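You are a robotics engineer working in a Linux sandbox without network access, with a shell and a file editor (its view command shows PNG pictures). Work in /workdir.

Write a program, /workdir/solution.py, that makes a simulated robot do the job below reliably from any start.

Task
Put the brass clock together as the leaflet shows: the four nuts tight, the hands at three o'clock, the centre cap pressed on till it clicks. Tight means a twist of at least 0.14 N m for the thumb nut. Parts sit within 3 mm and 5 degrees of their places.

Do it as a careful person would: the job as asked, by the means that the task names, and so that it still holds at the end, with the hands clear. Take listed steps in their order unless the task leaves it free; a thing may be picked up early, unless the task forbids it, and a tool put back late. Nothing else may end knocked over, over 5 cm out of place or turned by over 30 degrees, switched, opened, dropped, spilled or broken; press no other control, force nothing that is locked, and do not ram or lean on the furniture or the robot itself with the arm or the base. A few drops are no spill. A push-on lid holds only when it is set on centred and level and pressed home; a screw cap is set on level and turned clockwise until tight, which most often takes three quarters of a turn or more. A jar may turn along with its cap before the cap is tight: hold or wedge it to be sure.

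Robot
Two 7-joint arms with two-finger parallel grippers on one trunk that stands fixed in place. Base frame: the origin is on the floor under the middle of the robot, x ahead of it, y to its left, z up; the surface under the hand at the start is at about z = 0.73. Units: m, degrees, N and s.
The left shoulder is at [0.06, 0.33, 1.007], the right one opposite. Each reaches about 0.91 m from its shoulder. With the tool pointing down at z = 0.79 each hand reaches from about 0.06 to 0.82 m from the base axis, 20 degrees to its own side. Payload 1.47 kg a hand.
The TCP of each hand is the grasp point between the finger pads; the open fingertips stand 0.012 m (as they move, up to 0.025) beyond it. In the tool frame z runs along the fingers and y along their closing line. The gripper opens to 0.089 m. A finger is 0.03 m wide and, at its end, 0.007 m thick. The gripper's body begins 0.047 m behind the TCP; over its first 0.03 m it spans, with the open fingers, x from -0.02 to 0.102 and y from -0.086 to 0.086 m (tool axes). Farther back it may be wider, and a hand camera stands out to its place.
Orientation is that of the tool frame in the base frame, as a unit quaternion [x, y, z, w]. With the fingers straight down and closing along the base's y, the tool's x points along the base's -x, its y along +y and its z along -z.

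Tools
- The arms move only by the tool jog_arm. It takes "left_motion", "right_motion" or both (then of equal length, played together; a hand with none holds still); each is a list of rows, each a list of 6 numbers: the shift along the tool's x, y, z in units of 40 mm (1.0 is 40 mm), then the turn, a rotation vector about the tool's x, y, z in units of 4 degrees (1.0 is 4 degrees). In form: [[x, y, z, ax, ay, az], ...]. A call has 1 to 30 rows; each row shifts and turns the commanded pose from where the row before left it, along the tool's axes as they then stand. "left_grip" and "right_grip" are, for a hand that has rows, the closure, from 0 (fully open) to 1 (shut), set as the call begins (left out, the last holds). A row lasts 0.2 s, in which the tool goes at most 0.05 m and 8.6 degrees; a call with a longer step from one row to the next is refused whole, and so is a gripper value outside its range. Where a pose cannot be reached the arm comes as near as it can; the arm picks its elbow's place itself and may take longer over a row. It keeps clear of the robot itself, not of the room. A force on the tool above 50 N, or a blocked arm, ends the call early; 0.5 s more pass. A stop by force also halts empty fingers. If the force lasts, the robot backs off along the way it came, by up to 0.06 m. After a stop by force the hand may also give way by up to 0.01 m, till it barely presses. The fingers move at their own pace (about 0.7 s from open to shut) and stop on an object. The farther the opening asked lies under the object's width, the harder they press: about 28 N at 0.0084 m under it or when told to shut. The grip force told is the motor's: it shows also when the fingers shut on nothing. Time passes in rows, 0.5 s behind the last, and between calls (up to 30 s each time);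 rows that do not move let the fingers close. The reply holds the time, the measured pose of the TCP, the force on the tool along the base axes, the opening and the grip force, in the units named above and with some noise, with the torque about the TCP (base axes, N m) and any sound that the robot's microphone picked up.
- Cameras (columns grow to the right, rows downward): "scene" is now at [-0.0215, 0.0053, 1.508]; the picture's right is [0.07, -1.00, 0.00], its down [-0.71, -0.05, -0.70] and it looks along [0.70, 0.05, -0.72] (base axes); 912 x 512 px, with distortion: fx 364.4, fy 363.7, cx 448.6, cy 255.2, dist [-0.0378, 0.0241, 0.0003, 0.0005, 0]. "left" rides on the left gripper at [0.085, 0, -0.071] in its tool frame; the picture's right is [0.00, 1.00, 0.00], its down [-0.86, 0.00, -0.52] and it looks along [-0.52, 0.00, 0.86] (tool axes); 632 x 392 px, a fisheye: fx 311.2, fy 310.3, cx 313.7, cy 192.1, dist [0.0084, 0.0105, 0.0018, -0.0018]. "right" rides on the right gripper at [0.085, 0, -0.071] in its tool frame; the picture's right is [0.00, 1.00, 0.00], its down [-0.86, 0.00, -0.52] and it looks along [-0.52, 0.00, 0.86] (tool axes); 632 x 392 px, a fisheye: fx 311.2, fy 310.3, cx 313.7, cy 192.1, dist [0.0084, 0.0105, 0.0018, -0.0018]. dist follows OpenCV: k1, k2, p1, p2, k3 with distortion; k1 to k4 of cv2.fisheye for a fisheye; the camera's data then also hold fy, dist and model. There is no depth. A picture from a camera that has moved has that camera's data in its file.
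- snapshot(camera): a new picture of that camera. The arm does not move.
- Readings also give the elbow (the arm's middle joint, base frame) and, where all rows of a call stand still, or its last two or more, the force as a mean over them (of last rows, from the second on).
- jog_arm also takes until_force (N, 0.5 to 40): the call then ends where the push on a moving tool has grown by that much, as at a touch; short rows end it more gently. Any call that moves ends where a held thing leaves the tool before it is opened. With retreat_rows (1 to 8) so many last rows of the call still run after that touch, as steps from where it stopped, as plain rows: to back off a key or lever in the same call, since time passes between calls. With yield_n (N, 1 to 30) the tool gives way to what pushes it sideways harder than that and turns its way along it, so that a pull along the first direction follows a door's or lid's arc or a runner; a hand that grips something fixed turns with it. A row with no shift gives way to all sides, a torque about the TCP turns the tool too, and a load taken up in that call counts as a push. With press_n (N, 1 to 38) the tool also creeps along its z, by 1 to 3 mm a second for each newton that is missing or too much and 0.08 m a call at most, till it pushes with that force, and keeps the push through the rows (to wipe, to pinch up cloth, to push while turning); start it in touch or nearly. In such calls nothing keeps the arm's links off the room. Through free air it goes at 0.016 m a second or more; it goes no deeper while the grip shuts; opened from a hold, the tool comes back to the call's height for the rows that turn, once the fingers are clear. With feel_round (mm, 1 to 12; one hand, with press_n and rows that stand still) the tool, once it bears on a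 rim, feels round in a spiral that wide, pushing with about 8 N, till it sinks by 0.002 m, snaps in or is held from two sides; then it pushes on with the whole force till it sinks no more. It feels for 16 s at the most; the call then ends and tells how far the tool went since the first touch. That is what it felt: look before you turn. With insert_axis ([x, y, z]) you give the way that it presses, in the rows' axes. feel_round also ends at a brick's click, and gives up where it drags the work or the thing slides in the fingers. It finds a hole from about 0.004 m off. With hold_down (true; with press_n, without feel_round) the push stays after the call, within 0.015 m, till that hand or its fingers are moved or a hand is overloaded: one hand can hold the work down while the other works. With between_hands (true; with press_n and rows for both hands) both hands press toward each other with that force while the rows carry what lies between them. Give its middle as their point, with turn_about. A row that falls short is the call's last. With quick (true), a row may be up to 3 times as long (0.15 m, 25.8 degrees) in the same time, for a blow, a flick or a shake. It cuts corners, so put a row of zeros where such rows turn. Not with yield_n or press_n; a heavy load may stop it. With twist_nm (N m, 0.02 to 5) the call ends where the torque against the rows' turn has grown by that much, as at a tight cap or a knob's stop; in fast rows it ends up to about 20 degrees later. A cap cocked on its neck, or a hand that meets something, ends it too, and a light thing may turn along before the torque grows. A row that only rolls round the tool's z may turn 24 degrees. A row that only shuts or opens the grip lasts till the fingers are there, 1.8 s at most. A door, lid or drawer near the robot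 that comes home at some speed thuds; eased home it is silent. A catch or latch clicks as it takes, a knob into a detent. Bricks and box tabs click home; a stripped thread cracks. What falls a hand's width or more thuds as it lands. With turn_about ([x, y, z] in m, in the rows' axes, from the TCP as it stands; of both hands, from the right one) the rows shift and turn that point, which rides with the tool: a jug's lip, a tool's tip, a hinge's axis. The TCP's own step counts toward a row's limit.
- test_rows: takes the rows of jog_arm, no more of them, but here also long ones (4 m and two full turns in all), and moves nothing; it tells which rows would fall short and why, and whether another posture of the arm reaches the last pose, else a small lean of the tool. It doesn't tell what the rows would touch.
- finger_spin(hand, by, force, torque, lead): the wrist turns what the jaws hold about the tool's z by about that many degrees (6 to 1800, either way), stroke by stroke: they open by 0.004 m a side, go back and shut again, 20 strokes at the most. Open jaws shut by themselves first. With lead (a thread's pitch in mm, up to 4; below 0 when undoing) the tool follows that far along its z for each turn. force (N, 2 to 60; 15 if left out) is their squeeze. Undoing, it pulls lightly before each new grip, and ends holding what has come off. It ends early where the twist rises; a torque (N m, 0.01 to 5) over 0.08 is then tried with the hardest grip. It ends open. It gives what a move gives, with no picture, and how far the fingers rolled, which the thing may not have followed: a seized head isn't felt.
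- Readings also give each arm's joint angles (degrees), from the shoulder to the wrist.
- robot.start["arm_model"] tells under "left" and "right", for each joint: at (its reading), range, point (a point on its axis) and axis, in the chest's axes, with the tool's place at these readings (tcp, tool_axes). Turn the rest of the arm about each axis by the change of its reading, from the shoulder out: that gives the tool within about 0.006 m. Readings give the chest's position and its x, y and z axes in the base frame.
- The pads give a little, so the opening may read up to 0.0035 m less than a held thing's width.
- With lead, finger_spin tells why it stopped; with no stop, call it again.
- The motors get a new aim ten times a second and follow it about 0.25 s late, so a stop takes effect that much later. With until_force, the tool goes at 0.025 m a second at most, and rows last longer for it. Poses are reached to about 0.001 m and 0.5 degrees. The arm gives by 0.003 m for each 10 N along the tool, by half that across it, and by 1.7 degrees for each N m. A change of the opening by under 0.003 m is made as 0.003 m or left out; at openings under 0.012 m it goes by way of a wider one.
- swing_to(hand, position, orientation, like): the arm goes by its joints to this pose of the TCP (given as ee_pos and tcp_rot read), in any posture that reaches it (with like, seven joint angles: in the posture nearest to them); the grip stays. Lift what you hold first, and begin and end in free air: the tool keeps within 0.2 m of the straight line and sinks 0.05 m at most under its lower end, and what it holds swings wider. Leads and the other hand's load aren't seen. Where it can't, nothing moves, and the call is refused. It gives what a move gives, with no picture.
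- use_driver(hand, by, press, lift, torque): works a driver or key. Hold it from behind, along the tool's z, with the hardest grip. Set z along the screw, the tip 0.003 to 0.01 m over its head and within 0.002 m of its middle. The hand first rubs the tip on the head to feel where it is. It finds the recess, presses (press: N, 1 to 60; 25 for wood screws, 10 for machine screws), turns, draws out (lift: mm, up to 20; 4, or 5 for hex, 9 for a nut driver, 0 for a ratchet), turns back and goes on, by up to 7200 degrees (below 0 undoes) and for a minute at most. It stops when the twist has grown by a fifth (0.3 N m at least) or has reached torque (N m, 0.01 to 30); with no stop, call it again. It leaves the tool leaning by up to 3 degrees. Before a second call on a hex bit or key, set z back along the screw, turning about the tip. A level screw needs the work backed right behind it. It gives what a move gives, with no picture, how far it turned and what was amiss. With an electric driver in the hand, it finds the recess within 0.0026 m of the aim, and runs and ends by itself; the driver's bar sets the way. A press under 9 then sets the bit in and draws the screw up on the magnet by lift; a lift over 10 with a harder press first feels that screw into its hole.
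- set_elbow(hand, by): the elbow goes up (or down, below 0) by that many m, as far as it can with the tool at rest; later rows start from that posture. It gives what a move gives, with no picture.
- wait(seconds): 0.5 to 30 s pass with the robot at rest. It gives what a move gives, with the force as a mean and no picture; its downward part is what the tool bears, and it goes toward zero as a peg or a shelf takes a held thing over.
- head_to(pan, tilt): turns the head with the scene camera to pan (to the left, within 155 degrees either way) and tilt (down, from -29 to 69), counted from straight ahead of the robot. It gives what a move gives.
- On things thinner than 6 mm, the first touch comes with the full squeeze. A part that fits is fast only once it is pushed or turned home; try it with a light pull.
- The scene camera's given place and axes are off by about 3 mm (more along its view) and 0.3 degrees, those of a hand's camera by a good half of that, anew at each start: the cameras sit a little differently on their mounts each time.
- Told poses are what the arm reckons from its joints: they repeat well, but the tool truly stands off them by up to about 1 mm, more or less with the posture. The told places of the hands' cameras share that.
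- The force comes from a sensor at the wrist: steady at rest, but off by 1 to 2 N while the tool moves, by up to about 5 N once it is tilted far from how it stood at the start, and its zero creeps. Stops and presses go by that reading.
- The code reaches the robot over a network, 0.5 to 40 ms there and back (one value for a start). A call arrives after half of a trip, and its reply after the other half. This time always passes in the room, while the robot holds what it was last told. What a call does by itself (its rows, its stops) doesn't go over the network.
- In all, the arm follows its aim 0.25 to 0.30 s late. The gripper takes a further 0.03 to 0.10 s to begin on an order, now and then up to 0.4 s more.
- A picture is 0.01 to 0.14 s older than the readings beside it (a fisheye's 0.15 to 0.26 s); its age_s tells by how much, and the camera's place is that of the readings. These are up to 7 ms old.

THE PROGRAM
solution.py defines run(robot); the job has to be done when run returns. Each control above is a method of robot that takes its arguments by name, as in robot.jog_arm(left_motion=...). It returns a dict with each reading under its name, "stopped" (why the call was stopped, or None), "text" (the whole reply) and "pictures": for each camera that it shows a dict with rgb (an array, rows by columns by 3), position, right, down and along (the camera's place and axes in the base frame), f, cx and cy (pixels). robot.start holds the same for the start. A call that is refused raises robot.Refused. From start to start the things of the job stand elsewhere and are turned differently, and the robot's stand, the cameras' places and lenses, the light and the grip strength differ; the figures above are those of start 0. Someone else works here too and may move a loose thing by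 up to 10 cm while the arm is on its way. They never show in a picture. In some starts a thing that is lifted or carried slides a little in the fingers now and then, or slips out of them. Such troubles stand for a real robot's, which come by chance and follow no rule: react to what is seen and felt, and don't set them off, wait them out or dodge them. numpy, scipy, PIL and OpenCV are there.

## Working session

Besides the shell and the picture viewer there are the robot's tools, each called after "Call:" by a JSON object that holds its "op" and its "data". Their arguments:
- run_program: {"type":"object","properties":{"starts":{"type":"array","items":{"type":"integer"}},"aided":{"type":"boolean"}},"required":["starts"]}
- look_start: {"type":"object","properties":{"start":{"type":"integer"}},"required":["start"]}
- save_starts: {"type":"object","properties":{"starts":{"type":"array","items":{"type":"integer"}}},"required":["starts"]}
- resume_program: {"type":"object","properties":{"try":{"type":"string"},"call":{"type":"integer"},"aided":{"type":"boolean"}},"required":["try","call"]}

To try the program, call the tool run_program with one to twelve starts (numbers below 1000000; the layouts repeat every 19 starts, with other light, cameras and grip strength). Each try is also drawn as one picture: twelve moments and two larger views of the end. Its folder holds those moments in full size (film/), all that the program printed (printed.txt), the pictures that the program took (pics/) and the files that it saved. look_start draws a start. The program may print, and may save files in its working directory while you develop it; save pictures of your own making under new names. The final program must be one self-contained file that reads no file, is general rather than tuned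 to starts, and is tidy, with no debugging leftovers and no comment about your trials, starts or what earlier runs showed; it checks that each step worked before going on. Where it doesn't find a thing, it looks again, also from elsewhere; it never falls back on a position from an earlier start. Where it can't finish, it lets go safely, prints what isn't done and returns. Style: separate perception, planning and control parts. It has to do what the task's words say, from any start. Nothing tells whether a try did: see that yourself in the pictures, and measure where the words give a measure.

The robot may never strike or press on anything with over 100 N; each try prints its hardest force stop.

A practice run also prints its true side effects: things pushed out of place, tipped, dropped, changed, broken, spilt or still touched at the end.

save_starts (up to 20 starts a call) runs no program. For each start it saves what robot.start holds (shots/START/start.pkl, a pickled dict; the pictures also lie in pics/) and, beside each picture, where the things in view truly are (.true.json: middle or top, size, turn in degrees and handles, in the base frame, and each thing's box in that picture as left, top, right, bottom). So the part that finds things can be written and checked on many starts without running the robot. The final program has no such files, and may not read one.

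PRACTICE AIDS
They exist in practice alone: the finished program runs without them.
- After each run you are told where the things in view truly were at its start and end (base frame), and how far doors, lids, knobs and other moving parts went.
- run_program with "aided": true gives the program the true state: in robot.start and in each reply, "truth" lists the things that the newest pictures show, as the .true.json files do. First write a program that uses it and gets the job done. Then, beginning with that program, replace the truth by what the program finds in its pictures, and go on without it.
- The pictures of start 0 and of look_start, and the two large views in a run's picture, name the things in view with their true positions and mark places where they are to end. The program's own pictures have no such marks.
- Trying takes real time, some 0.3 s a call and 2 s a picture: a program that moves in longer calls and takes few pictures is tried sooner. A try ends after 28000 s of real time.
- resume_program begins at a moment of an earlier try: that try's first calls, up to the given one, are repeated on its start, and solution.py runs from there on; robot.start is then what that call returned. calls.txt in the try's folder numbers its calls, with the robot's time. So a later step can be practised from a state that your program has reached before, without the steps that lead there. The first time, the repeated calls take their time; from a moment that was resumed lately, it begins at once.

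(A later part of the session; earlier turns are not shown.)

```bash
cd /workdir; cat dev/src/e_planning.py dev/src/f_control.py
```

```text
# =============================================================================
# Planning
# =============================================================================

SHOULDERS = {"left": np.array([60.0, 330.0, 1007.0]), "right": np.array([60.0, -330.0, 1007.0])}
SAFE_Z = TABLE_Z + BACK_HEIGHT + CENTRE_TIP + 16      # nothing on the bench stands this high
JAW_ROOM = 7.0                                        # by this much the jaws open wider than a part
CAMERA_AT = np.array([85.0, 0.0, -70.5])


def tool_axes(yaw, lean=0.0):
    """Fingers down, the camera's side toward `yaw`, the fingertips leaning that way."""
    return turn([0, 0, yaw]) @ turn([0, -lean, 0]) @ np.diag([1.0, -1.0, -1.0])


def spare_reach(side, tool):
    """How much farther the arm could stretch with the tool at this pose."""
    axis = tool[:3, 2]
    flange = tool[:3, 3] - 247 * axis - SHOULDERS[side]
    along = flange @ axis
    return 640 - float(np.hypot(along, norm(flange - along * axis) - 76))


def wrist_roll(side, tool):
    return wrap(bearing(tool[:3, 0]) - bearing(tool[:3, 3] - SHOULDERS[side]))


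def grasp_pose(grip, spot, lean):
    """The tool's pose in the part's frame, with the pads' section through the held band centred on the spot."""
    x, y, yaw = spot
    axes, depth = tool_axes(yaw, lean), grip.depth + grip.deepening * lean
    slope = np.tan(np.radians(lean))
    ahead = min(depth / max(slope, 1e-6), PAD_WIDTH * np.hypot(1, slope) - depth * slope)
    corner = np.array([x, y, grip.height - depth]) - heading(yaw) * (ahead - depth * slope) / 2
    return frame(axes, corner + axes[:, 0] * PAD_WIDTH / 2 - axes[:, 2] * fingertip(grip.width))


def travel_height(tool, load=None):
    """The TCP's height at which the fingers and a held (shape, pose on the tool) pass over everything."""
    points = np.array([[x, 0, fingertip(16)] for x in (-PAD_WIDTH / 2, PAD_WIDTH / 2)])
    if load is not None:
        points = np.r_[points, apply(load[1], load[0].cloud)]
    return SAFE_Z - float((points @ tool[2, :3]).min())


def viewing_pose(axes, point, height, off_fingers=17.0):
    """The tool pose at that height whose camera sees the point that many degrees off the fingers' direction."""
    ray = axes @ [-np.sin(np.radians(off_fingers)), 0, np.cos(np.radians(off_fingers))]
    camera = axes @ CAMERA_AT
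    return frame(axes, point - ray * (point[2] - height - camera[2]) / ray[2] - camera)


def crowding(tool, opening, surroundings):
    """A cost for how near the gripper comes to things on its way down to the pose; infinite if it would touch."""
    boxes, cost = gripper_boxes(opening), 0.0
    lowest = apply(tool, [[-PAD_WIDTH / 2, 0, fingertip(opening)]])[0, 2]
    for shape, pose in surroundings:
        cloud = apply(pose, shape.cloud)
        cloud = cloud[(cloud[:, 2] > lowest - 8) & (norm(cloud[:, :2] - tool[:2, 3]) < 60 + cloud[:, 2] - lowest)]
        if len(cloud):
            swept = np.concatenate([cloud - rise * UP for rise in (0, 12, 24, 40)])
            local = apply(inverse(tool), swept[swept[:, 2] > lowest - 8])[:, None]
            nearest = norm(np.maximum(np.maximum(boxes[:, 0] - local, local - boxes[:, 1]), 0)).min()
            cost += np.inf if nearest < 0.8 else max(0.0, 8 - nearest) ** 2 / 8
    return cost


def stance_cost(side, tool, opening, surroundings, load=None):
    """The cost of bringing that arm's tool down to the pose."""
    raised = at_height(tool, max(tool[2, 3], travel_height(tool, load)))
    reach, roll = min(spare_reach(side, tool), spare_reach(side, raised)), abs(wrist_roll(side, tool))
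    if reach < 0 or roll > 140:
        return np.inf
    return max(0.0, 20 - reach) / 10 + roll / 30 + crowding(tool, opening, surroundings)


def plan_stance(tools, opening, surroundings):
    """The easiest (side, tool pose) among the poses, or None."""
    stances = [(side, tool) for side in SHOULDERS for tool in tools]
    costs = [stance_cost(side, tool, opening, surroundings) for side, tool in stances]
    return stances[np.argmin(costs)] if np.isfinite(min(costs)) else None


@dataclass
class Transfer:
    """How to carry a part: the arm, the tool's pose in the part's frame, and the part's pose at the end."""
    side: str
    grasp: np.ndarray
    goal: np.ndarray


def plan_transfer(bench, part, goal):
    """The cheapest way to carry the part to the goal, or None.  A round part may arrive at any turn."""
    def costs(side, pose, grasps):
        surroundings = bench.near(pose[:3, 3], 130, but=[part])
        return np.array([stance_cost(side, pose @ grasp, part.grip.width + JAW_ROOM, surroundings,
                                     (part.shape, inverse(grasp))) for grasp in grasps])

    best, best_cost = None, np.inf
    for lean in part.grip.leans:
        grasps = [grasp_pose(part.grip, spot, lean) for spot in part.grip.spots]
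        for side in SHOULDERS:
            if 0.6 * lean >= best_cost:
                break
            taking = costs(side, part.pose, grasps)
            setting = costs(side, goal, grasps) if np.isfinite(taking).any() else taking
            first, last = (np.argmin(taking + setting),) * 2 if part.keyed else (taking.argmin(), setting.argmin())
            cost = 0.6 * lean + taking[first] + setting[last]
            if cost < best_cost:
                best, best_cost = Transfer(side, grasps[first], goal @ grasps[last] @ inverse(grasps[first])), cost
    return best


def tool_for(part, goal):
    """The tool's pose that brings the held part to the goal.  A round part keeps its present turn."""
    return (goal if part.keyed else upright(*goal[:3, 3], yaw_of(part.pose))) @ inverse(part.place)


class SeatSearch:
    """Where a part's seat may lie, as weighted guesses (x, y, turn) about where it was seen."""
    SLACK = 0.2                   # how exactly the arm follows

    def __init__(self, arm_length):
        random = np.random.default_rng(0)
        spread = np.where(np.arange(1500) % 4 == 0, 1.0, 0.45)[:, None]
        self.guesses = random.normal(size=(1500, 3)) * spread * [1, 1, 0.5 * (arm_length > 0)]
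        self.weights, self.arm_length = np.ones(1500), arm_length

    def chances(self, trials, play):
        """For each trial and guess, the chance that the part passes a gate with that much play."""
        misses = np.atleast_2d(trials)[:, None] - self.guesses
        miss = norm(misses[..., :2]) + 0.85 * self.arm_length * np.radians(np.abs(misses[..., 2]))
        return 1 / (1 + np.exp(np.clip((miss - play) * 1.7 / self.SLACK, -30, 30)))

    def caught(self, trial, play, push):
        """Takes in that the part caught there, pushed aside with that force."""
        self.weights *= 1 - 0.9 * self.chances(trial, play)[0]
        if norm(push) > 1.0:
            toward = (self.guesses[:, :2] - trial[:2]) @ push / norm(push)
            self.weights *= np.where(toward > 0.4, 1.0, 0.15)

    def best_trial(self, play):
        trials = self.guesses[:300]
        return trials[np.argmax(self.chances(trials, play) @ self.weights)]


def descent(start, end, slow_at, fast=4.5):
    """Heights from start down to end, a millimetre apart near the given ones."""
    heights = [start]
    while heights[-1] > end + 0.05:
        room = min(heights[-1] - z - 2.5 if heights[-1] > z - 2.5 else np.inf for z in slow_at + [end])
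        heights.append(max(end, heights[-1] - np.clip(room, 1.0, fast)))
    return heights[1:]


def footprint(thing):
    """Points that outline the thing from above."""
    return apply(thing.pose, thing.shape.cloud)[:, :2]


def clock_clearance(poses, obstacles):
    """The least distance from the back plate's outline, at any of the poses, to the obstacle points."""
    outline = BACK_PLATE.solids[0].figure
    return min(outline((obstacles - pose[:2, 3]) @ pose[:2, :2]).min() for pose in poses)


def between(start, end, step=8.0):
    """Upright poses along the straight way from one to the other."""
    swing = wrap(yaw_of(end) - yaw_of(start))
    shares = np.linspace(0, 1, int(max(gap(start, end), 1.7 * abs(swing)) / step) + 2)
    return [upright(*(start[:3, 3] + share * (end - start)[:3, 3]), yaw_of(start) + share * swing) for share in shares]


def reach_shortage(clock):
    """How far the arms are from reaching every part of a clock there with an upright tool and room to spare."""
    def spare(side, point):
        return spare_reach(side, frame(tool_axes(0), [*apply(clock, [*point, 0])[:2], SAFE_Z + 35]))

    spares = [max(spare(side, stud) for side in SHOULDERS) for stud in STUDS]
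    spares += [spare(side, (0, 0)) for side in SHOULDERS] + [spare("right", STUDS[1])]
    return sum(max(0.0, 25 - value) + 10 * max(0.0, -value) for value in spares)


def plan_work_spot(bench):
    """Poses that lead the back plate to where the arms can work on it best."""
    start = bench.clock.pose
    obstacles = np.concatenate([footprint(thing) for thing in bench.things
                                if thing.carrier is None and thing not in (bench.clock, bench.cap)])
    obstacles = obstacles[norm(obstacles - (start[:2, 3] - [90, 0])) < 330]
    rim = BACK_PLATE.solids[0].rim
    squeeze = min(6.0, clock_clearance([start], obstacles) - 1)
    spots = []
    for x in np.arange(560, 760, 8.0):
        for y in np.arange(-100, 200, 8.0):
            for yaw in (-20, -10, 0, 10, 20):
                spot = upright(x, y, start[2, 3], yaw)
                room = min(clock_clearance([spot], obstacles), bench.table.from_edge(apply(spot, rim)).min() + 5)
                if room > 8:
                    spots.append((reach_shortage(spot) + 2 * max(0.0, 20 - room) + abs(yaw) / 2 + gap(spot, start) / 20, spot))
    spots.sort(key=lambda entry: entry[0])
    for _, spot in spots[:150]:
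        middle = between(start, spot)[len(between(start, spot)) // 2]
        for way in [[spot]] + [[shifted(middle, [0, aside, 0]), spot] for aside in (15, -15, 30, -30, 50, -50)]:
            poses = [pose for a, b in zip([start] + way, way) for pose in between(a, b)]
            if clock_clearance(poses, obstacles) > squeeze:
                return way
    return []


def plan_parking(bench, part, avoid):
    """A bare spot on the table for the part, clear of the points to avoid, or None."""
    points = np.stack(np.meshgrid(np.arange(500, 800, 10.0), np.arange(-550, 600, 10.0), [TABLE_Z]), -1).reshape(-1, 3)
    room = np.minimum(bench.table.room(points), bench.table.from_edge(points) - 10)
    points, room = points[room > part.shape.radius + 12], room[room > part.shape.radius + 12]
    taken = np.concatenate([avoid] + [footprint(thing) for thing in bench.things if thing is not part])
    room = np.minimum(room, cKDTree(taken).query(points[:, :2])[0]) - part.shape.radius
    cost = norm(points - part.pose[:3, 3]) + 20 * np.maximum(0, 30 - room)
    for index in np.argsort(cost):
        tool = frame(tool_axes(0), [*points[index, :2], SAFE_Z + 35])
        if room[index] > 12 and max(spare_reach(side, tool) for side in SHOULDERS) > 5:
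            return upright(*points[index], yaw_of(part.pose))
    return None


# =============================================================================
# Control
# =============================================================================

class Setback(Exception):
    """A step went wrong in a way that a fresh try may mend."""


class Missing(Setback):
    """A thing is not where it was thought to be."""

    def __init__(self, thing):
        super().__init__(f"the {thing.name} is not where it was")
        self.thing = thing


class Arm:
    """One arm.  `pose` is where the tool is; rows are counted from `aim`, where it is held to be."""
    USUAL_JOINTS = [0, 0, 0, 100, 0, 45, 0]

    def __init__(self, robot, side):
        self.robot, self.side, self.clicks = robot, side, 0
        self.note(robot.start)
        self.aim, self.commanded_axes = self.read.copy(), self.read[:3, :3]
        self.mounts = [inverse(self.read) @ told_pose(robot.start["pictures"][side])]
        self.fix = np.eye(4)

    def note(self, reply):
        self.reply = reply
        self.read = frame(Rotation.from_quat(reply[self.side + "_tcp_rot"]).as_matrix(),
                          1000 * np.array(reply[self.side + "_ee_pos"]))
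        self.opening = 1000 * reply[self.side + "_grip_width"]
        self.last_joint = reply[self.side + "_joint angles"][-1]
        self.force = np.array(reply[self.side + "_force"])
        self.clicks += bool(re.search(r"heard:.*(snap|click)", reply["text"]))

    @property
    def pose(self):
        return frame(self.aim[:3, :3], self.read[:3, 3])

    @property
    def wrist_roll(self):
        return self.last_joint + wrap(wrist_roll(self.side, self.aim) - self.last_joint)

    @property
    def mount(self):
        samples = np.array(self.mounts)
        return frame(Rotation.from_matrix(samples[:, :3, :3]).mean().as_matrix(), samples[:, :3, 3].mean(0))

    def trust_reading(self):
        """Takes the measured pose as the aim, after a move that did not end where it was sent."""
        if norm(turn_vector(self.read[:3, :3] @ self.aim[:3, :3].T)) > 0.8:
            self.aim, self.commanded_axes = self.read.copy(), self.read[:3, :3]
        self.aim = self.pose

    def follow(self, poses, opening=None, **options):
        """Plays one row for each pose.  Gives the reason if the call was stopped."""
        rows, aim, axes = [], self.aim, self.commanded_axes
        for pose in poses:
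            change = pose[:3, :3] @ aim[:3, :3].T
            rows.append([*axes.T @ (pose - aim)[:3, 3] / 40, *axes.T @ turn_vector(change) / 4])
            aim, axes = pose, Rotation.from_matrix(change @ axes).as_matrix()
        options[self.side + "_motion"] = np.round(rows, 6).tolist()
        if opening is not None:
            options[self.side + "_grip"] = float(np.clip(1 - opening / FULL_OPENING, 0, 1))
        self.note(self.robot.jog_arm(**options))
        self.aim, self.commanded_axes = aim, axes
        if self.reply["stopped"] or gap(self.read, self.aim) + abs(self.read[2, 3] - self.aim[2, 3]) > 5:
            self.trust_reading()
        return self.reply["stopped"]

    def move(self, target, opening=None, pace=30.0):
        """Goes straight to the target through free air, easing in and out; `pace` is the mean step a row."""
        start, shoulder = self.aim, SHOULDERS[self.side]
        sweep = (wrist_roll(self.side, target) - self.wrist_roll
                 + wrap(bearing(target[:3, 3] - shoulder) - bearing(start[:3, 3] - shoulder)))
        tilt = turn_vector(turn(-sweep * UP) @ target[:3, :3] @ start[:3, :3].T)
        count = int(max(norm((target - start)[:3, 3]) / pace, (abs(sweep) + norm(tilt)) / 5.3)) + 2
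        shares = np.arange(1, count + 1) / count
        poses = [frame(turn(share * sweep * UP) @ turn(share * tilt) @ start[:3, :3],
                       start[:3, 3] + share * (target - start)[:3, 3]) for share in shares ** 2 * (3 - 2 * shares)]
        for first in range(0, count, 30):
            if self.follow(poses[first:first + 30], opening):
                raise Setback(f"the {self.side} arm was stopped: {self.reply['stopped']}")
            if norm((self.pose - poses[:first + 30][-1])[:3, 3]) > 8:
                raise Setback(f"the {self.side} arm fell short of its target")

    def swing(self, target):
        """Goes to the target by the joints, into the arm's usual posture."""
        self.note(self.robot.swing_to(hand=self.side, position=(target[:3, 3] / 1000).tolist(), like=self.USUAL_JOINTS,
                                      orientation=Rotation.from_matrix(target[:3, :3]).as_quat().tolist()))
        self.aim, self.commanded_axes = target, target[:3, :3]
        self.trust_reading()

    def home_in(self, target, drop):
        """Comes down on the target from `drop` over it in short steps, taking out the arm's error at each."""
        for gain, share in ((0.8, 1.0), (0.7, 0.5), (0.5, 0.0)):
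            self.move(shifted(target, share * drop * UP), pace=6.0)
            self.learn_bias(gain)

    def learn_bias(self, gain):
        self.aim = shifted(self.aim, gain * (self.pose - self.aim)[:3, 3])

    def roll(self, angle, **options):
        """Turns the tool clockwise about its own axis.  Gives the reason if it was stopped."""
        start, count = self.aim, int(abs(angle) / 23) + 1
        stopped = self.follow([start @ upright(0, 0, 0, angle * step / count) for step in range(1, count + 1)], **options)
        if "press_n" in options:
            self.aim = at_height(self.aim, self.read[2, 3])
        return stopped

    def push(self, force):
        """Presses along the tool's axis with that force for a moment, and comes back."""
        start = self.aim
        self.follow([start] * 14, press_n=force)
        note("    push", force, (self.read - start)[:3, 3], self.force, self.reply["stopped"])  #dev
        self.aim = at_height(start, self.read[2, 3] - 0.7 * max(0.0, self.force[2]))
        self.follow([at_height(start, z) for z in np.linspace(self.aim[2, 3], start[2, 3], 5)[1:]])
        note("    back", (self.read - start)[:3, 3], self.force)  #dev

    def held_fast(self):
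        """Tells by a light pull whether what the jaws hold is fast."""
        start = self.aim
        fast = self.follow([shifted(start, z * UP) for z in (1.0, 2.0, 3.0, 4.0)], until_force=2.5)
        self.aim = at_height(start, self.read[2, 3] if fast else start[2, 3] + 4)
        self.follow([start])
        return bool(fast)

    def spin_home(self, angle, torque, lead):
        """Turns a nut on, stroke by stroke.  Tells whether the twist rose to the torque."""
        self.note(self.robot.finger_spin(hand=self.side, by=angle, torque=torque, lead=lead))
        self.aim, self.commanded_axes = self.read.copy(), self.read[:3, :3]
        return "torque" in (self.reply["stopped"] or "")

    def feel_down(self, heights, force=3.0):
        """Sinks through the heights, one a row, till something pushes back.  Tells whether it did."""
        line = self.aim
        for first in range(0, len(heights), 30):
            if self.follow([at_height(line, z) for z in heights[first:first + 30]], until_force=force):
                self.aim = at_height(line, self.read[2, 3])
                return True
        return False

    def set_jaws(self, opening):
        self.follow([self.aim], opening)

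    def rest(self, seconds=0.5):
        self.note(self.robot.wait(seconds=seconds))

    def look(self, learn_mount=False):
        """A picture by the hand's camera, once the arm is still."""
        self.rest()
        picture = self.robot.snapshot(camera=self.side)["pictures"][self.side]
        if learn_mount:
            self.mounts.append(inverse(self.read) @ told_pose(picture))
        tool = told_pose(picture) @ inverse(self.mount)
        self.read = frame(tool[:3, :3], (tool + self.read)[:3, 3] / 2)
        self.aim = frame(tool[:3, :3], self.aim[:3, 3])
        view = View(picture, self.read, self.mount, self.fix, self.opening)
        dev_view(self, picture, view)  #dev
        return view
```

```bash
cd /workdir; cat dev/src/g_job.py
```

```text
# =============================================================================
# The job
# =============================================================================

SURVEY_SPOTS = {"left": ([560, 80, 970], [550, 300, 970]), "right": ([560, -250, 970],)}
RESTING_SPOTS = {"left": [500, 360, 960], "right": [500, -360, 960]}
FOUND = 0.45                      # the least support at which a thing counts as seen from close by
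GLIMPSED = 0.3                    # and from afar
NUT_TORQUE = 0.2                  # N m
TRIES = 5


class Clockmaker:
    def __init__(self, robot):
        self.robot, self.bench = robot, Bench()
        self.arms = {side: Arm(robot, side) for side in SHOULDERS}
        self.calibrated, self.hold_support = set(), 0.0

    # ---- getting about ----

    def held_by(self, arm):
        return next(iter(self.bench.riders(arm)), None)

    def load_of(self, arm):
        part = self.held_by(arm)
        return part and (part.shape, part.place)

    def rise(self, arm):
        height = travel_height(arm.aim, self.load_of(arm))
        if arm.aim[2, 3] < height - 2:
            arm.move(at_height(arm.aim, height), pace=15.0)

    def withdraw(self, arm):
        resting = frame(tool_axes(0), RESTING_SPOTS[arm.side])
        self.rise(arm)
        arm.move(resting)
        arm.swing(resting)

    def travel(self, arm, target, opening=None):
        """Brings the arm over everything to the target, with the other arm out of its way."""
        for other in self.arms.values():
            if other is not arm and abs(other.aim[1, 3]) < 300 + 50 * (other.aim[0, 3] > 560):
                self.withdraw(other)
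        self.rise(arm)
        arm.move(target, opening, pace=20.0 if self.load_of(arm) else 30.0)

    def look_at(self, arm, axes, point, opening=None, off_fingers=17.0):
        height = travel_height(frame(axes, 0), self.load_of(arm))
        self.travel(arm, viewing_pose(axes, point, height, off_fingers), opening)
        return arm.look()

    # ---- finding things ----

    def overview(self):
        """Pictures that together show the whole table."""
        views = []
        for side, spots in SURVEY_SPOTS.items():
            arm = self.arms[side]
            if self.bench.table is not None:
                self.travel(arm, frame(tool_axes(0), spots[0]), None if self.held_by(arm) else FULL_OPENING)
            for number, spot in enumerate(spots):
                (arm.move if number else arm.swing)(frame(tool_axes(0, 42), spot))
                views.append(arm.look(learn_mount=side not in self.calibrated))
        return views

    def places_for(self, sought, things):
        """A test for the points on the table where the thing sought may stand, among the other things."""
        covered = cKDTree(np.concatenate([np.zeros((1, 2))] + [footprint(thing) for thing in things]))

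        def allowed(points):
            free = (self.bench.table.from_edge(points) > 4) & (self.bench.table.cover(points) >= sought.core)
            free[free] = covered.query(points[free][:, :2], distance_upper_bound=8)[0] > 7
            return free
        return allowed

    def survey(self):
        """Looks over the whole table and finds every loose thing on it."""
        bench, views, found = self.bench, self.overview(), []
        bench.table = TableTop(views)
        for thing in bench.riders(None):
            if thing is not bench.stand:
                fit = locate(thing, bench.riders(thing), views, self.places_for(thing, found))
                note("survey", thing.name, fit)  #dev
                if fit.support < GLIMPSED:
                    raise Setback(f"the {thing.name} is not to be seen")
                thing.put(at_height(fit.pose, thing.pose[2, 3]))
                found += [thing, *bench.riders(thing)]
            if thing is bench.front:
                bench.stand.put(thing.pose)
                found.append(bench.stand)

    def find(self, thing):
        """Looks all over the table for a thing that is not where it was, and first for what it stood on."""
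        bench, views = self.bench, self.overview()
        for sought in [thing.carrier, thing] if thing.carrier else [thing]:
            riders = bench.riders(sought)
            rest = [other for other in bench.things if other is not sought and other not in riders
                    and not (sought is bench.front and other is bench.stand)]
            probe = Thing(sought.name, sought.shape, None, sought.pose if sought.carrier is None else at_height(sought.pose, TABLE_Z), sought.keyed)
            fit = locate(probe, riders, views, self.places_for(sought, rest))
            note("find", sought.name, fit, "was", sought.pose)  #dev
            if fit.support > GLIMPSED and (sought is thing or gap(fit.pose, sought.pose) > 6):
                return sought.put(fit.pose)

    def calibrate(self, arm):
        """Finds how the camera sits on the hand, by rolling it over the back plate."""
        clock, views = self.bench.clock, []
        for lean in (0, 6, 12, 18, 24, 30):
            axes = tool_axes(bearing(clock.pose[:3, 3] - SHOULDERS[arm.side]), lean)
            tool = frame(axes, clock.pose[:3, 3] + axes[:, 2] * (SAFE_Z + 30 - clock.pose[2, 3]) / axes[2, 2])
            if spare_reach(arm.side, tool) > 5:
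                break
        for roll in (0, 120, 0, -120):
            self.travel(arm, tool @ upright(0, 0, 0, roll), FULL_OPENING)
            if roll or not views:
                views.append(arm.look(learn_mount=True))
        for view in views:
            view.tool = view.told @ inverse(arm.mount)
        fix, fits = calibrate(views, clock)
        note("calibrated", arm.side, fix[:3, 3], turn_vector(fix), *fits)  #dev
        if min(fit.support for fit in fits) < FOUND:
            raise Missing(clock)
        arm.fix = fix
        clock.put(fits[0].pose)
        self.calibrated.add(arm.side)

    def find_clock(self, arm, views):
        """Measures the clock's pose in the views, the newest last."""
        bench, clock = self.bench, self.bench.clock
        marks = [part for part in (bench.front, bench.dial) if part.carrier is clock]
        others = [(thing.shape, thing.pose) for thing in bench.riders(clock) if thing not in marks]
        whole = Thing("clock", Shape(Placed(BACK_PLATE, np.eye(4)), *(Placed(part.shape, part.place) for part in marks)),
                      None, clock.pose, True)
        for view in views:
            view.load = self.load_of(arm)
        fit = sight(whole, views[-1], 10, others)
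        if len(views) > 1 and gap(fit.pose, clock.pose) < 2:
            fit = refine(whole.shape, at_height(fit.pose, TABLE_Z + BACK_HEIGHT), views, level_freedom(clock, 0.4), others, reaches=(1.5,))
            fit = refine(whole.shape, fit.pose, views[-1:], [1, 1, 0, 0, 0, 1], others, reaches=(1.5,))
        note("  clock", fit, (fit.pose - clock.pose)[:3, 3])  #dev
        if fit.support < FOUND:
            raise Missing(clock)
        clock.put(upright(*fit.pose[:2, 3], TABLE_Z + BACK_HEIGHT, yaw_of(fit.pose)))

    # ---- taking and setting down ----

    def reach_down(self, arm, tool, opening, top):
        """Brings the open jaws down to the tool pose, round a thing whose top is at that height."""
        arm.move(at_height(tool, arm.aim[2, 3]), opening)
        clear = max(top, tool[2, 3] - 20) + travel_height(tool) - SAFE_Z + 3
        arm.home_in(at_height(tool, clear), min(10.0, arm.aim[2, 3] - clear))
        if arm.feel_down(descent(clear, tool[2, 3], [tool[2, 3]], 2.5)) and arm.pose[2, 3] > tool[2, 3] + 1.5:
            raise Setback("the fingers met something on their way down")

    def take(self, part, goal):
        """Picks the part up so that it can be carried to the goal.  Gives the part's final pose."""
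        bench, resting = self.bench, part.pose[2, 3]
        plan = plan_transfer(bench, part, goal)
        if plan is None:
            raise Setback(f"no arm can carry the {part.name}")
        arm, opening, others = self.arms[plan.side], part.grip.width + JAW_ROOM, bench.surroundings(part)
        tool = part.pose @ plan.grasp
        overhead = self.look_at(arm, tool[:3, :3], apply(part.pose, [0, 0, part.shape.top / 2]), opening + 20,
                                17.0 + part.shape.radius / 8)
        fit = sight(part, overhead, 12, others)
        note("take", part.name, plan.side, "yaw %.0f lean %.0f" % (bearing(tool[:3, 0]), 180 - tilt_of(tool)), fit, (fit.pose - part.pose)[:3, 3])  #dev
        if fit.support < FOUND:
            raise Missing(part)
        part.put(at_height(fit.pose, resting), part.carrier)
        tool = part.pose @ plan.grasp
        self.reach_down(arm, tool, opening, resting + part.shape.top)
        arm.set_jaws(0)
        gripped = arm.look()
        fit = sight(part, gripped, 6, others)
        fit = refine(part.shape, at_height(fit.pose, (fit.pose[2, 3] + resting) / 2), [gripped], [1, 1, 0, 0, 0, part.keyed], others, reaches=(1.5,))
        note("  gripped", "w %.1f" % arm.opening, "off", apply(inverse(tool), arm.pose[:3, 3]), "F", arm.force, fit, "moved", (fit.pose - part.pose)[:3, 3])  #dev
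        if abs(arm.opening - part.grip.width + 1) > 3.5 or fit.support < GLIMPSED:
            raise Setback(f"the jaws did not close on the {part.name}")
        arm.aim = arm.pose
        part.put(fit.pose, arm)
        self.hold_support = fit.support
        note("  in hand", apply(part.place, [0, 0, part.grip.height]), "plan", apply(inverse(plan.grasp), [0, 0, part.grip.height]))  #dev
        return plan.goal

    def check_hold(self, part, view):
        """Follows a part that has slid in the jaws."""
        arm = part.carrier
        fit = sight_in_jaws(part, view, self.hold_support)
        part.put(arm.pose @ inverse(view.tool) @ fit.pose, arm)

    def let_go(self, arm, part, pose, carrier):
        part.put(pose, carrier)
        if arm.opening < part.grip.width + 4:
            arm.set_jaws(part.grip.width + JAW_ROOM)
        arm.move(shifted(arm.aim, (part.grip.depth + part.shape.top - part.grip.height + 8) * UP), pace=8.0)
        self.rise(arm)

    def set_on_table(self, part, goal):
        arm, tool = part.carrier, tool_for(part, goal)
        arm.move(shifted(tool, min(8.0, arm.aim[2, 3] - tool[2, 3]) * UP), pace=15.0)
        arm.feel_down(np.arange(arm.aim[2, 3] - 1, tool[2, 3] - 6, -1.0))
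        self.let_go(arm, part, upright(*part.pose[:2, 3], goal[2, 3], yaw_of(part.pose)), None)

    def put_aside(self, part, avoid):
        """Carries the part to a bare spot on the table, clear of the points to avoid."""
        spot = plan_parking(self.bench, part, avoid)
        note("park", spot)  #dev
        if spot is None:
            raise Setback(f"there is no room for the {part.name}")
        if not isinstance(part.carrier, Arm):
            spot = self.take(part, spot)
        arm = part.carrier
        self.rise(arm)
        self.travel(arm, at_height(spot @ inverse(part.place), arm.aim[2, 3]))
        self.set_on_table(part, spot)

    def bring_clock_near(self):
        """Moves the back plate to where both arms reach all of it; first the cap, if that lies in the way."""
        bench, clock = self.bench, self.bench.clock
        way = plan_work_spot(bench)
        note("way", *way)  #dev
        if not way:
            return
        poses = [pose for a, b in zip([clock.pose] + way, way) for pose in between(a, b)]
        if bench.cap.carrier is not None or clock_clearance(poses, footprint(bench.cap)) < 22:
            self.put_aside(bench.cap, np.concatenate([apply(pose, BACK_PLATE.cloud)[::5, :2] for pose in poses]))
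        self.take(clock, way[-1])
        for pose in [clock.pose] + way:
            clock.carrier.move(shifted(pose, 4 * UP) @ inverse(clock.place), pace=10.0)
        self.set_on_table(clock, way[-1])

    # ---- fitting ----

    def carry_to_seat(self, part):
        """Brings the held part to just over its pin.  Gives the tool's pose with the part on its seat."""
        arm, clock = part.carrier, self.bench.clock
        if arm.aim[2, 3] < SAFE_Z:
            arm.move(shifted(arm.aim, 30 * UP), pace=6.0)
        goal = clock.pose @ part.seat
        views = [self.look_at(arm, (goal @ inverse(part.place))[:3, :3], apply(goal, [0, 0, part.gates[0] / 2]))]
        for _ in range(2):
            self.check_hold(part, views[-1])
            self.find_clock(arm, views)
            tool = tool_for(part, clock.pose @ part.seat)
            if len(views) == 1:
                arm.move(at_height(tool, arm.aim[2, 3]), pace=15.0)
                arm.move(shifted(tool, min(part.gates[0] + 12, arm.aim[2, 3] - tool[2, 3]) * UP), pace=10.0)
                views.append(arm.look())
        return tool

    def touches(self, part, tool, force=3.0):
        """Lowers the held part on its pin, and again a little aside each time; yields the height left to go."""
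        arm, floor, centre = part.carrier, tool[2, 3], upright(*(tool @ part.place)[:3, 3])
        slow = [floor + gate for gate in part.gates] + [floor]
        search, trial = SeatSearch(part.arm_length), np.zeros(3)
        arm.home_in(shifted(tool, (part.gates[0] + 2.5) * UP), 7.0)
        for _ in range(16):
            before = (arm.pose - tool)[:3, 3]  #dev
            touched = arm.feel_down(descent(arm.aim[2, 3], floor - force, slow), force)
            push, astray = arm.force[:2], (arm.pose - arm.aim)[:2, 3]
            note("  insert", trial, "from", before, "to", (arm.pose - tool)[:3, 3], touched, "F", arm.force)  #dev
            if arm.opening < part.grip.width - 5:
                raise Setback(f"the {part.name} has left the jaws")
            yield arm.pose[2, 3] - floor
            search.caught(trial + [*astray, 0], part.play, push)
            if norm(push) < 1.0:
                arm.learn_bias(0.4)
            trial = search.best_trial(part.play)
            arm.move(at_height(nudged(tool, [*trial[:2], 0, 0, 0, trial[2]], centre), arm.aim[2, 3] + 3))
        raise Setback(f"the {part.name} does not go on")

    def start_thread(self, arm):
        """Turns a nut back on its stud, then forward under a light push.  Tells whether the thread has taken."""
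        back = 160 - arm.wrist_roll
        arm.roll(-back)
        start = arm.aim
        jammed = arm.roll(320, twist_nm=0.1, press_n=4)
        fast = not jammed and arm.held_fast()
        note("  thread", jammed, fast, (arm.pose - start)[:3, 3], arm.force)  #dev
        if not fast:
            arm.roll(arm.wrist_roll - 160)
            arm.move(shifted(arm.aim, 2 * UP))
            arm.roll(back)
        return fast

    def put_on(self, part):
        """Takes the part and sets it on its seat; a nut is started on its thread, and the jaws stay on it."""
        bench, clock = self.bench, self.bench.clock
        if not isinstance(part.carrier, Arm):
            part.seat = inverse(clock.pose) @ self.take(part, clock.pose @ part.seat)
        arm, tool = part.carrier, self.carry_to_seat(part)
        if part in bench.nuts:
            for number, left in enumerate(self.touches(part, tool)):
                if (left < THREAD_LENGTH + 1 or number % 3 == 2) and self.start_thread(arm):
                    return part.put(clock.pose @ part.seat, clock)
        force, slack = (8.0, 5.0) if part is bench.cap else (3.0, 1.5)
        next(left for left in self.touches(part, tool, force) if left < slack)
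        self.let_go(arm, part, clock.pose @ part.seat, clock)
        self.check_seat(arm, part)

    def check_seat(self, arm, part):
        bench, view = self.bench, arm.look()
        self.find_clock(arm, [view])
        others = [(thing.shape, thing.pose) for thing in bench.riders(bench.clock) if thing is not part]
        fit = refine(part.shape, part.pose, [view], [0.3, 0.3, 3, 0, 0, 4 * part.keyed], others)
        note("  seated", fit.support, fit.count, inverse(part.pose) @ fit.pose)  #dev

    def work_at(self, part, tools, opening):
        """Chooses among tool poses in the clock's frame and looks there.  Gives the arm, its view and the pose."""
        bench, clock = self.bench, self.bench.clock
        stance = plan_stance([clock.pose @ tool for tool in tools], opening, bench.near(part.pose[:3, 3], 130, but=[part]))
        if stance is None:
            raise Setback(f"no arm reaches the {part.name}")
        arm, tool = self.arms[stance[0]], inverse(clock.pose) @ stance[1]
        view = self.look_at(arm, stance[1][:3, :3], part.pose[:3, 3], opening + 20)
        self.find_clock(arm, [view])
        return arm, view, clock.pose @ tool

    def tighten(self, nut):
        if nut.carrier is not self.bench.clock:  #dev
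            return  #dev
        opening = nut.grip.width + JAW_ROOM
        arm = min(self.arms.values(), key=lambda arm: norm((arm.pose - nut.pose)[:3, 3]))
        if norm((arm.pose - nut.pose)[:3, 3]) > 50:
            arm, _, tool = self.work_at(nut, [nut.place @ grasp_pose(nut.grip, spot, 0) for spot in nut.grip.spots], opening)
            self.reach_down(arm, shifted(tool, 2 * UP), opening, nut.pose[2, 3] + NUT.top + THREAD_LENGTH)
        for _ in range(3):
            tight = arm.spin_home(1080, NUT_TORQUE, THREAD_PITCH)
            note("  spin", tight, arm.pose[:3, 3] - nut.pose[:3, 3], arm.force, arm.reply["text"].split("\n")[-3:])  #dev
            if tight:
                break
        self.let_go(arm, nut, nut.pose, nut.carrier)
        self.check_seat(arm, nut)
        if not tight:
            raise Setback(f"{nut.name} does not come tight")

    def press_cap(self):
        """Presses on the cap's top with the shut fingertips, harder each time, till it clicks."""
        cap = self.bench.cap
        tools = [cap.place @ frame(tool_axes(yaw), (CAP_HEIGHT + fingertip(0)) * UP) for yaw in range(-180, 180, 15)]
        arm, _, tool = self.work_at(cap, tools, 0)
        arm.move(at_height(tool, arm.aim[2, 3]), 0)
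        arm.home_in(shifted(tool, 6 * UP), 7.0)
        touched = arm.feel_down(np.arange(tool[2, 3] + 5, tool[2, 3] - 8, -1.0))
        note("  cap top", touched, (arm.pose - tool)[:3, 3])  #dev
        if not touched:
            raise Setback("the cap is not on its pin")
        for force in (15, 25, 32, 38):
            arm.push(force)
            if self.clicks() > self.clicks_before_cap:
                break
        arm.move(shifted(arm.aim, 20 * UP), pace=8.0)
        if self.clicks() == self.clicks_before_cap:
            raise Setback("the cap did not click")

    def clicks(self):
        return sum(arm.clicks for arm in self.arms.values())

    def put_on_cap(self):
        self.clicks_before_cap = self.clicks()
        self.put_on(self.bench.cap)

    def set_hands(self):
        """Looks at the hands, and leads one that is off by its blade till both show three o'clock."""
        bench, clock = self.bench, self.bench.clock
        for _ in range(8):
            arm, view, _ = self.work_at(bench.hands[0], [frame(tool_axes(-45), [0, 0, 150])], FULL_OPENING - 20)
            for hand in bench.hands:
                fit = sight_turn(hand, view, [(thing.shape, thing.pose) for thing in bench.riders(clock) if thing is not hand])
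                note("  hand", hand.name, fit.support, fit.count, inverse(clock.pose @ hand.seat) @ fit.pose)  #dev
                if fit.support < FOUND:
                    raise Setback(f"the {hand.name} is not to be seen")
                hand.place = upright(*hand.seat[:3, 3], yaw_of(inverse(clock.pose) @ fit.pose))
            astray = [hand for hand in bench.hands if abs(yaw_of(inverse(hand.seat) @ hand.place)) > 2.2]
            if not astray:
                return
            self.lead_hand(astray[0])
        raise Setback("the hands do not stay at three o'clock")

    def lead_hand(self, hand):
        clock, width = self.bench.clock, BLADE_WIDTHS[hand.name]
        straddles = [frame(tool_axes(yaw), [33, 0, fingertip(width) - 0.5]) for yaw in (0, 180)]
        arm, _, tool = self.work_at(hand, [hand.place @ straddle for straddle in straddles], 20)
        self.reach_down(arm, tool, 20, hand.pose[2, 3] + 2)
        arm.set_jaws(width + 1.2)
        swing = yaw_of(inverse(hand.place) @ hand.seat)
        swing += np.sign(swing) * 0.8
        arm.follow([nudged(tool, [0, 0, 0, 0, 0, share * swing], clock.pose) for share in np.linspace(0, 1, int(abs(swing) / 2) + 3)], until_force=4.0)
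        note("  led", swing, arm.opening, arm.force, arm.reply["stopped"])  #dev
        arm.set_jaws(width + 8)
        hand.place = hand.seat
        self.rise(arm)

    # ---- the whole ----

    def recover(self, trouble):
        """Frees the hands of what they should not hold, lifts them clear, and looks for what is missing."""
        bench, missing = self.bench, getattr(trouble, "thing", None)
        for arm in self.arms.values():
            arm.rest()
            arm.trust_reading()
            part = self.held_by(arm)
            if part is not None and arm.opening < part.grip.width - 4:
                note("LOST", part.name, part.pose)  #dev
                part.put(upright(*part.pose[:2, 3], TABLE_Z + BACK_HEIGHT * (part is bench.clock), yaw_of(part.pose)))
                missing = part
                arm.look()  #dev
            elif part is bench.clock:
                self.set_on_table(part, upright(*part.pose[:2, 3], TABLE_Z + BACK_HEIGHT, yaw_of(part.pose)))
            if self.held_by(arm) is None and arm.aim[2, 3] < SAFE_Z + 20:
                arm.set_jaws(min(arm.opening + JAW_ROOM, FULL_OPENING))
            self.rise(arm)
        if missing is not None:
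            self.find(missing)

    def attempt(self, step):
        """Does the step, mending what goes wrong.  Tells whether it was done."""
        trouble = None
        for _ in range(TRIES):
            try:
                if trouble is not None:
                    self.recover(trouble)
                step()
                return True
            except (Setback, self.robot.Refused) as error:
                trouble = error
                print("Setback:", error)
                note("SETBACK", error)  #dev
        return False

    def steps(self):
        bench = self.bench
        yield "survey", self.survey
        yield "calibrate left", partial(self.calibrate, self.arms["left"])
        yield "bring near", self.bring_clock_near
        yield "calibrate right", partial(self.calibrate, self.arms["right"])
        for part in bench.parts[:-1]:
            yield part.name, partial(self.put_on, part)
            if part in bench.nuts:
                yield f"tighten {part.name}", partial(self.tighten, part)
        yield "set hands", self.set_hands
        yield "cap", self.put_on_cap
        yield "press cap", self.press_cap
        yield "check hands", self.set_hands

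    def clear_away(self):
        """Sets down whatever is still held and takes both hands away from the clock."""
        for arm in self.arms.values():
            part = self.held_by(arm)
            if part is not None:
                self.put_aside(part, footprint(self.bench.clock))
        for arm in self.arms.values():
            self.withdraw(arm)

    def assemble(self):
        """Gives the names of the steps that are left undone."""
        steps = list(self.steps())
        while steps:
            name, step = steps[0]
            if dev_skip(self, name):  #dev
                steps.pop(0)  #dev
                continue  #dev
            if not self.attempt(step):
                note("GAVE UP", name)  #dev
                print("GAVE UP", name)  #dev
                if name != "survey" and self.attempt(lambda: (self.recover(None), self.clear_away())):  #dev
                    steps.pop(0)  #dev
                    continue  #dev
                break
            steps.pop(0)
            dev_done(self, name)  #dev
        self.attempt(self.clear_away)
        return [name for name, _ in steps]


def run(robot):
    robot = DevRobot(robot)  #dev
    maker = Clockmaker(robot)
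    dev_restore(maker)  #dev
    maker.assemble = partial(dev_guard, maker.assemble)  #dev
    undone = maker.assemble()
    print("Not done: " + ", ".join(undone) if undone else "The clock is together.")
```

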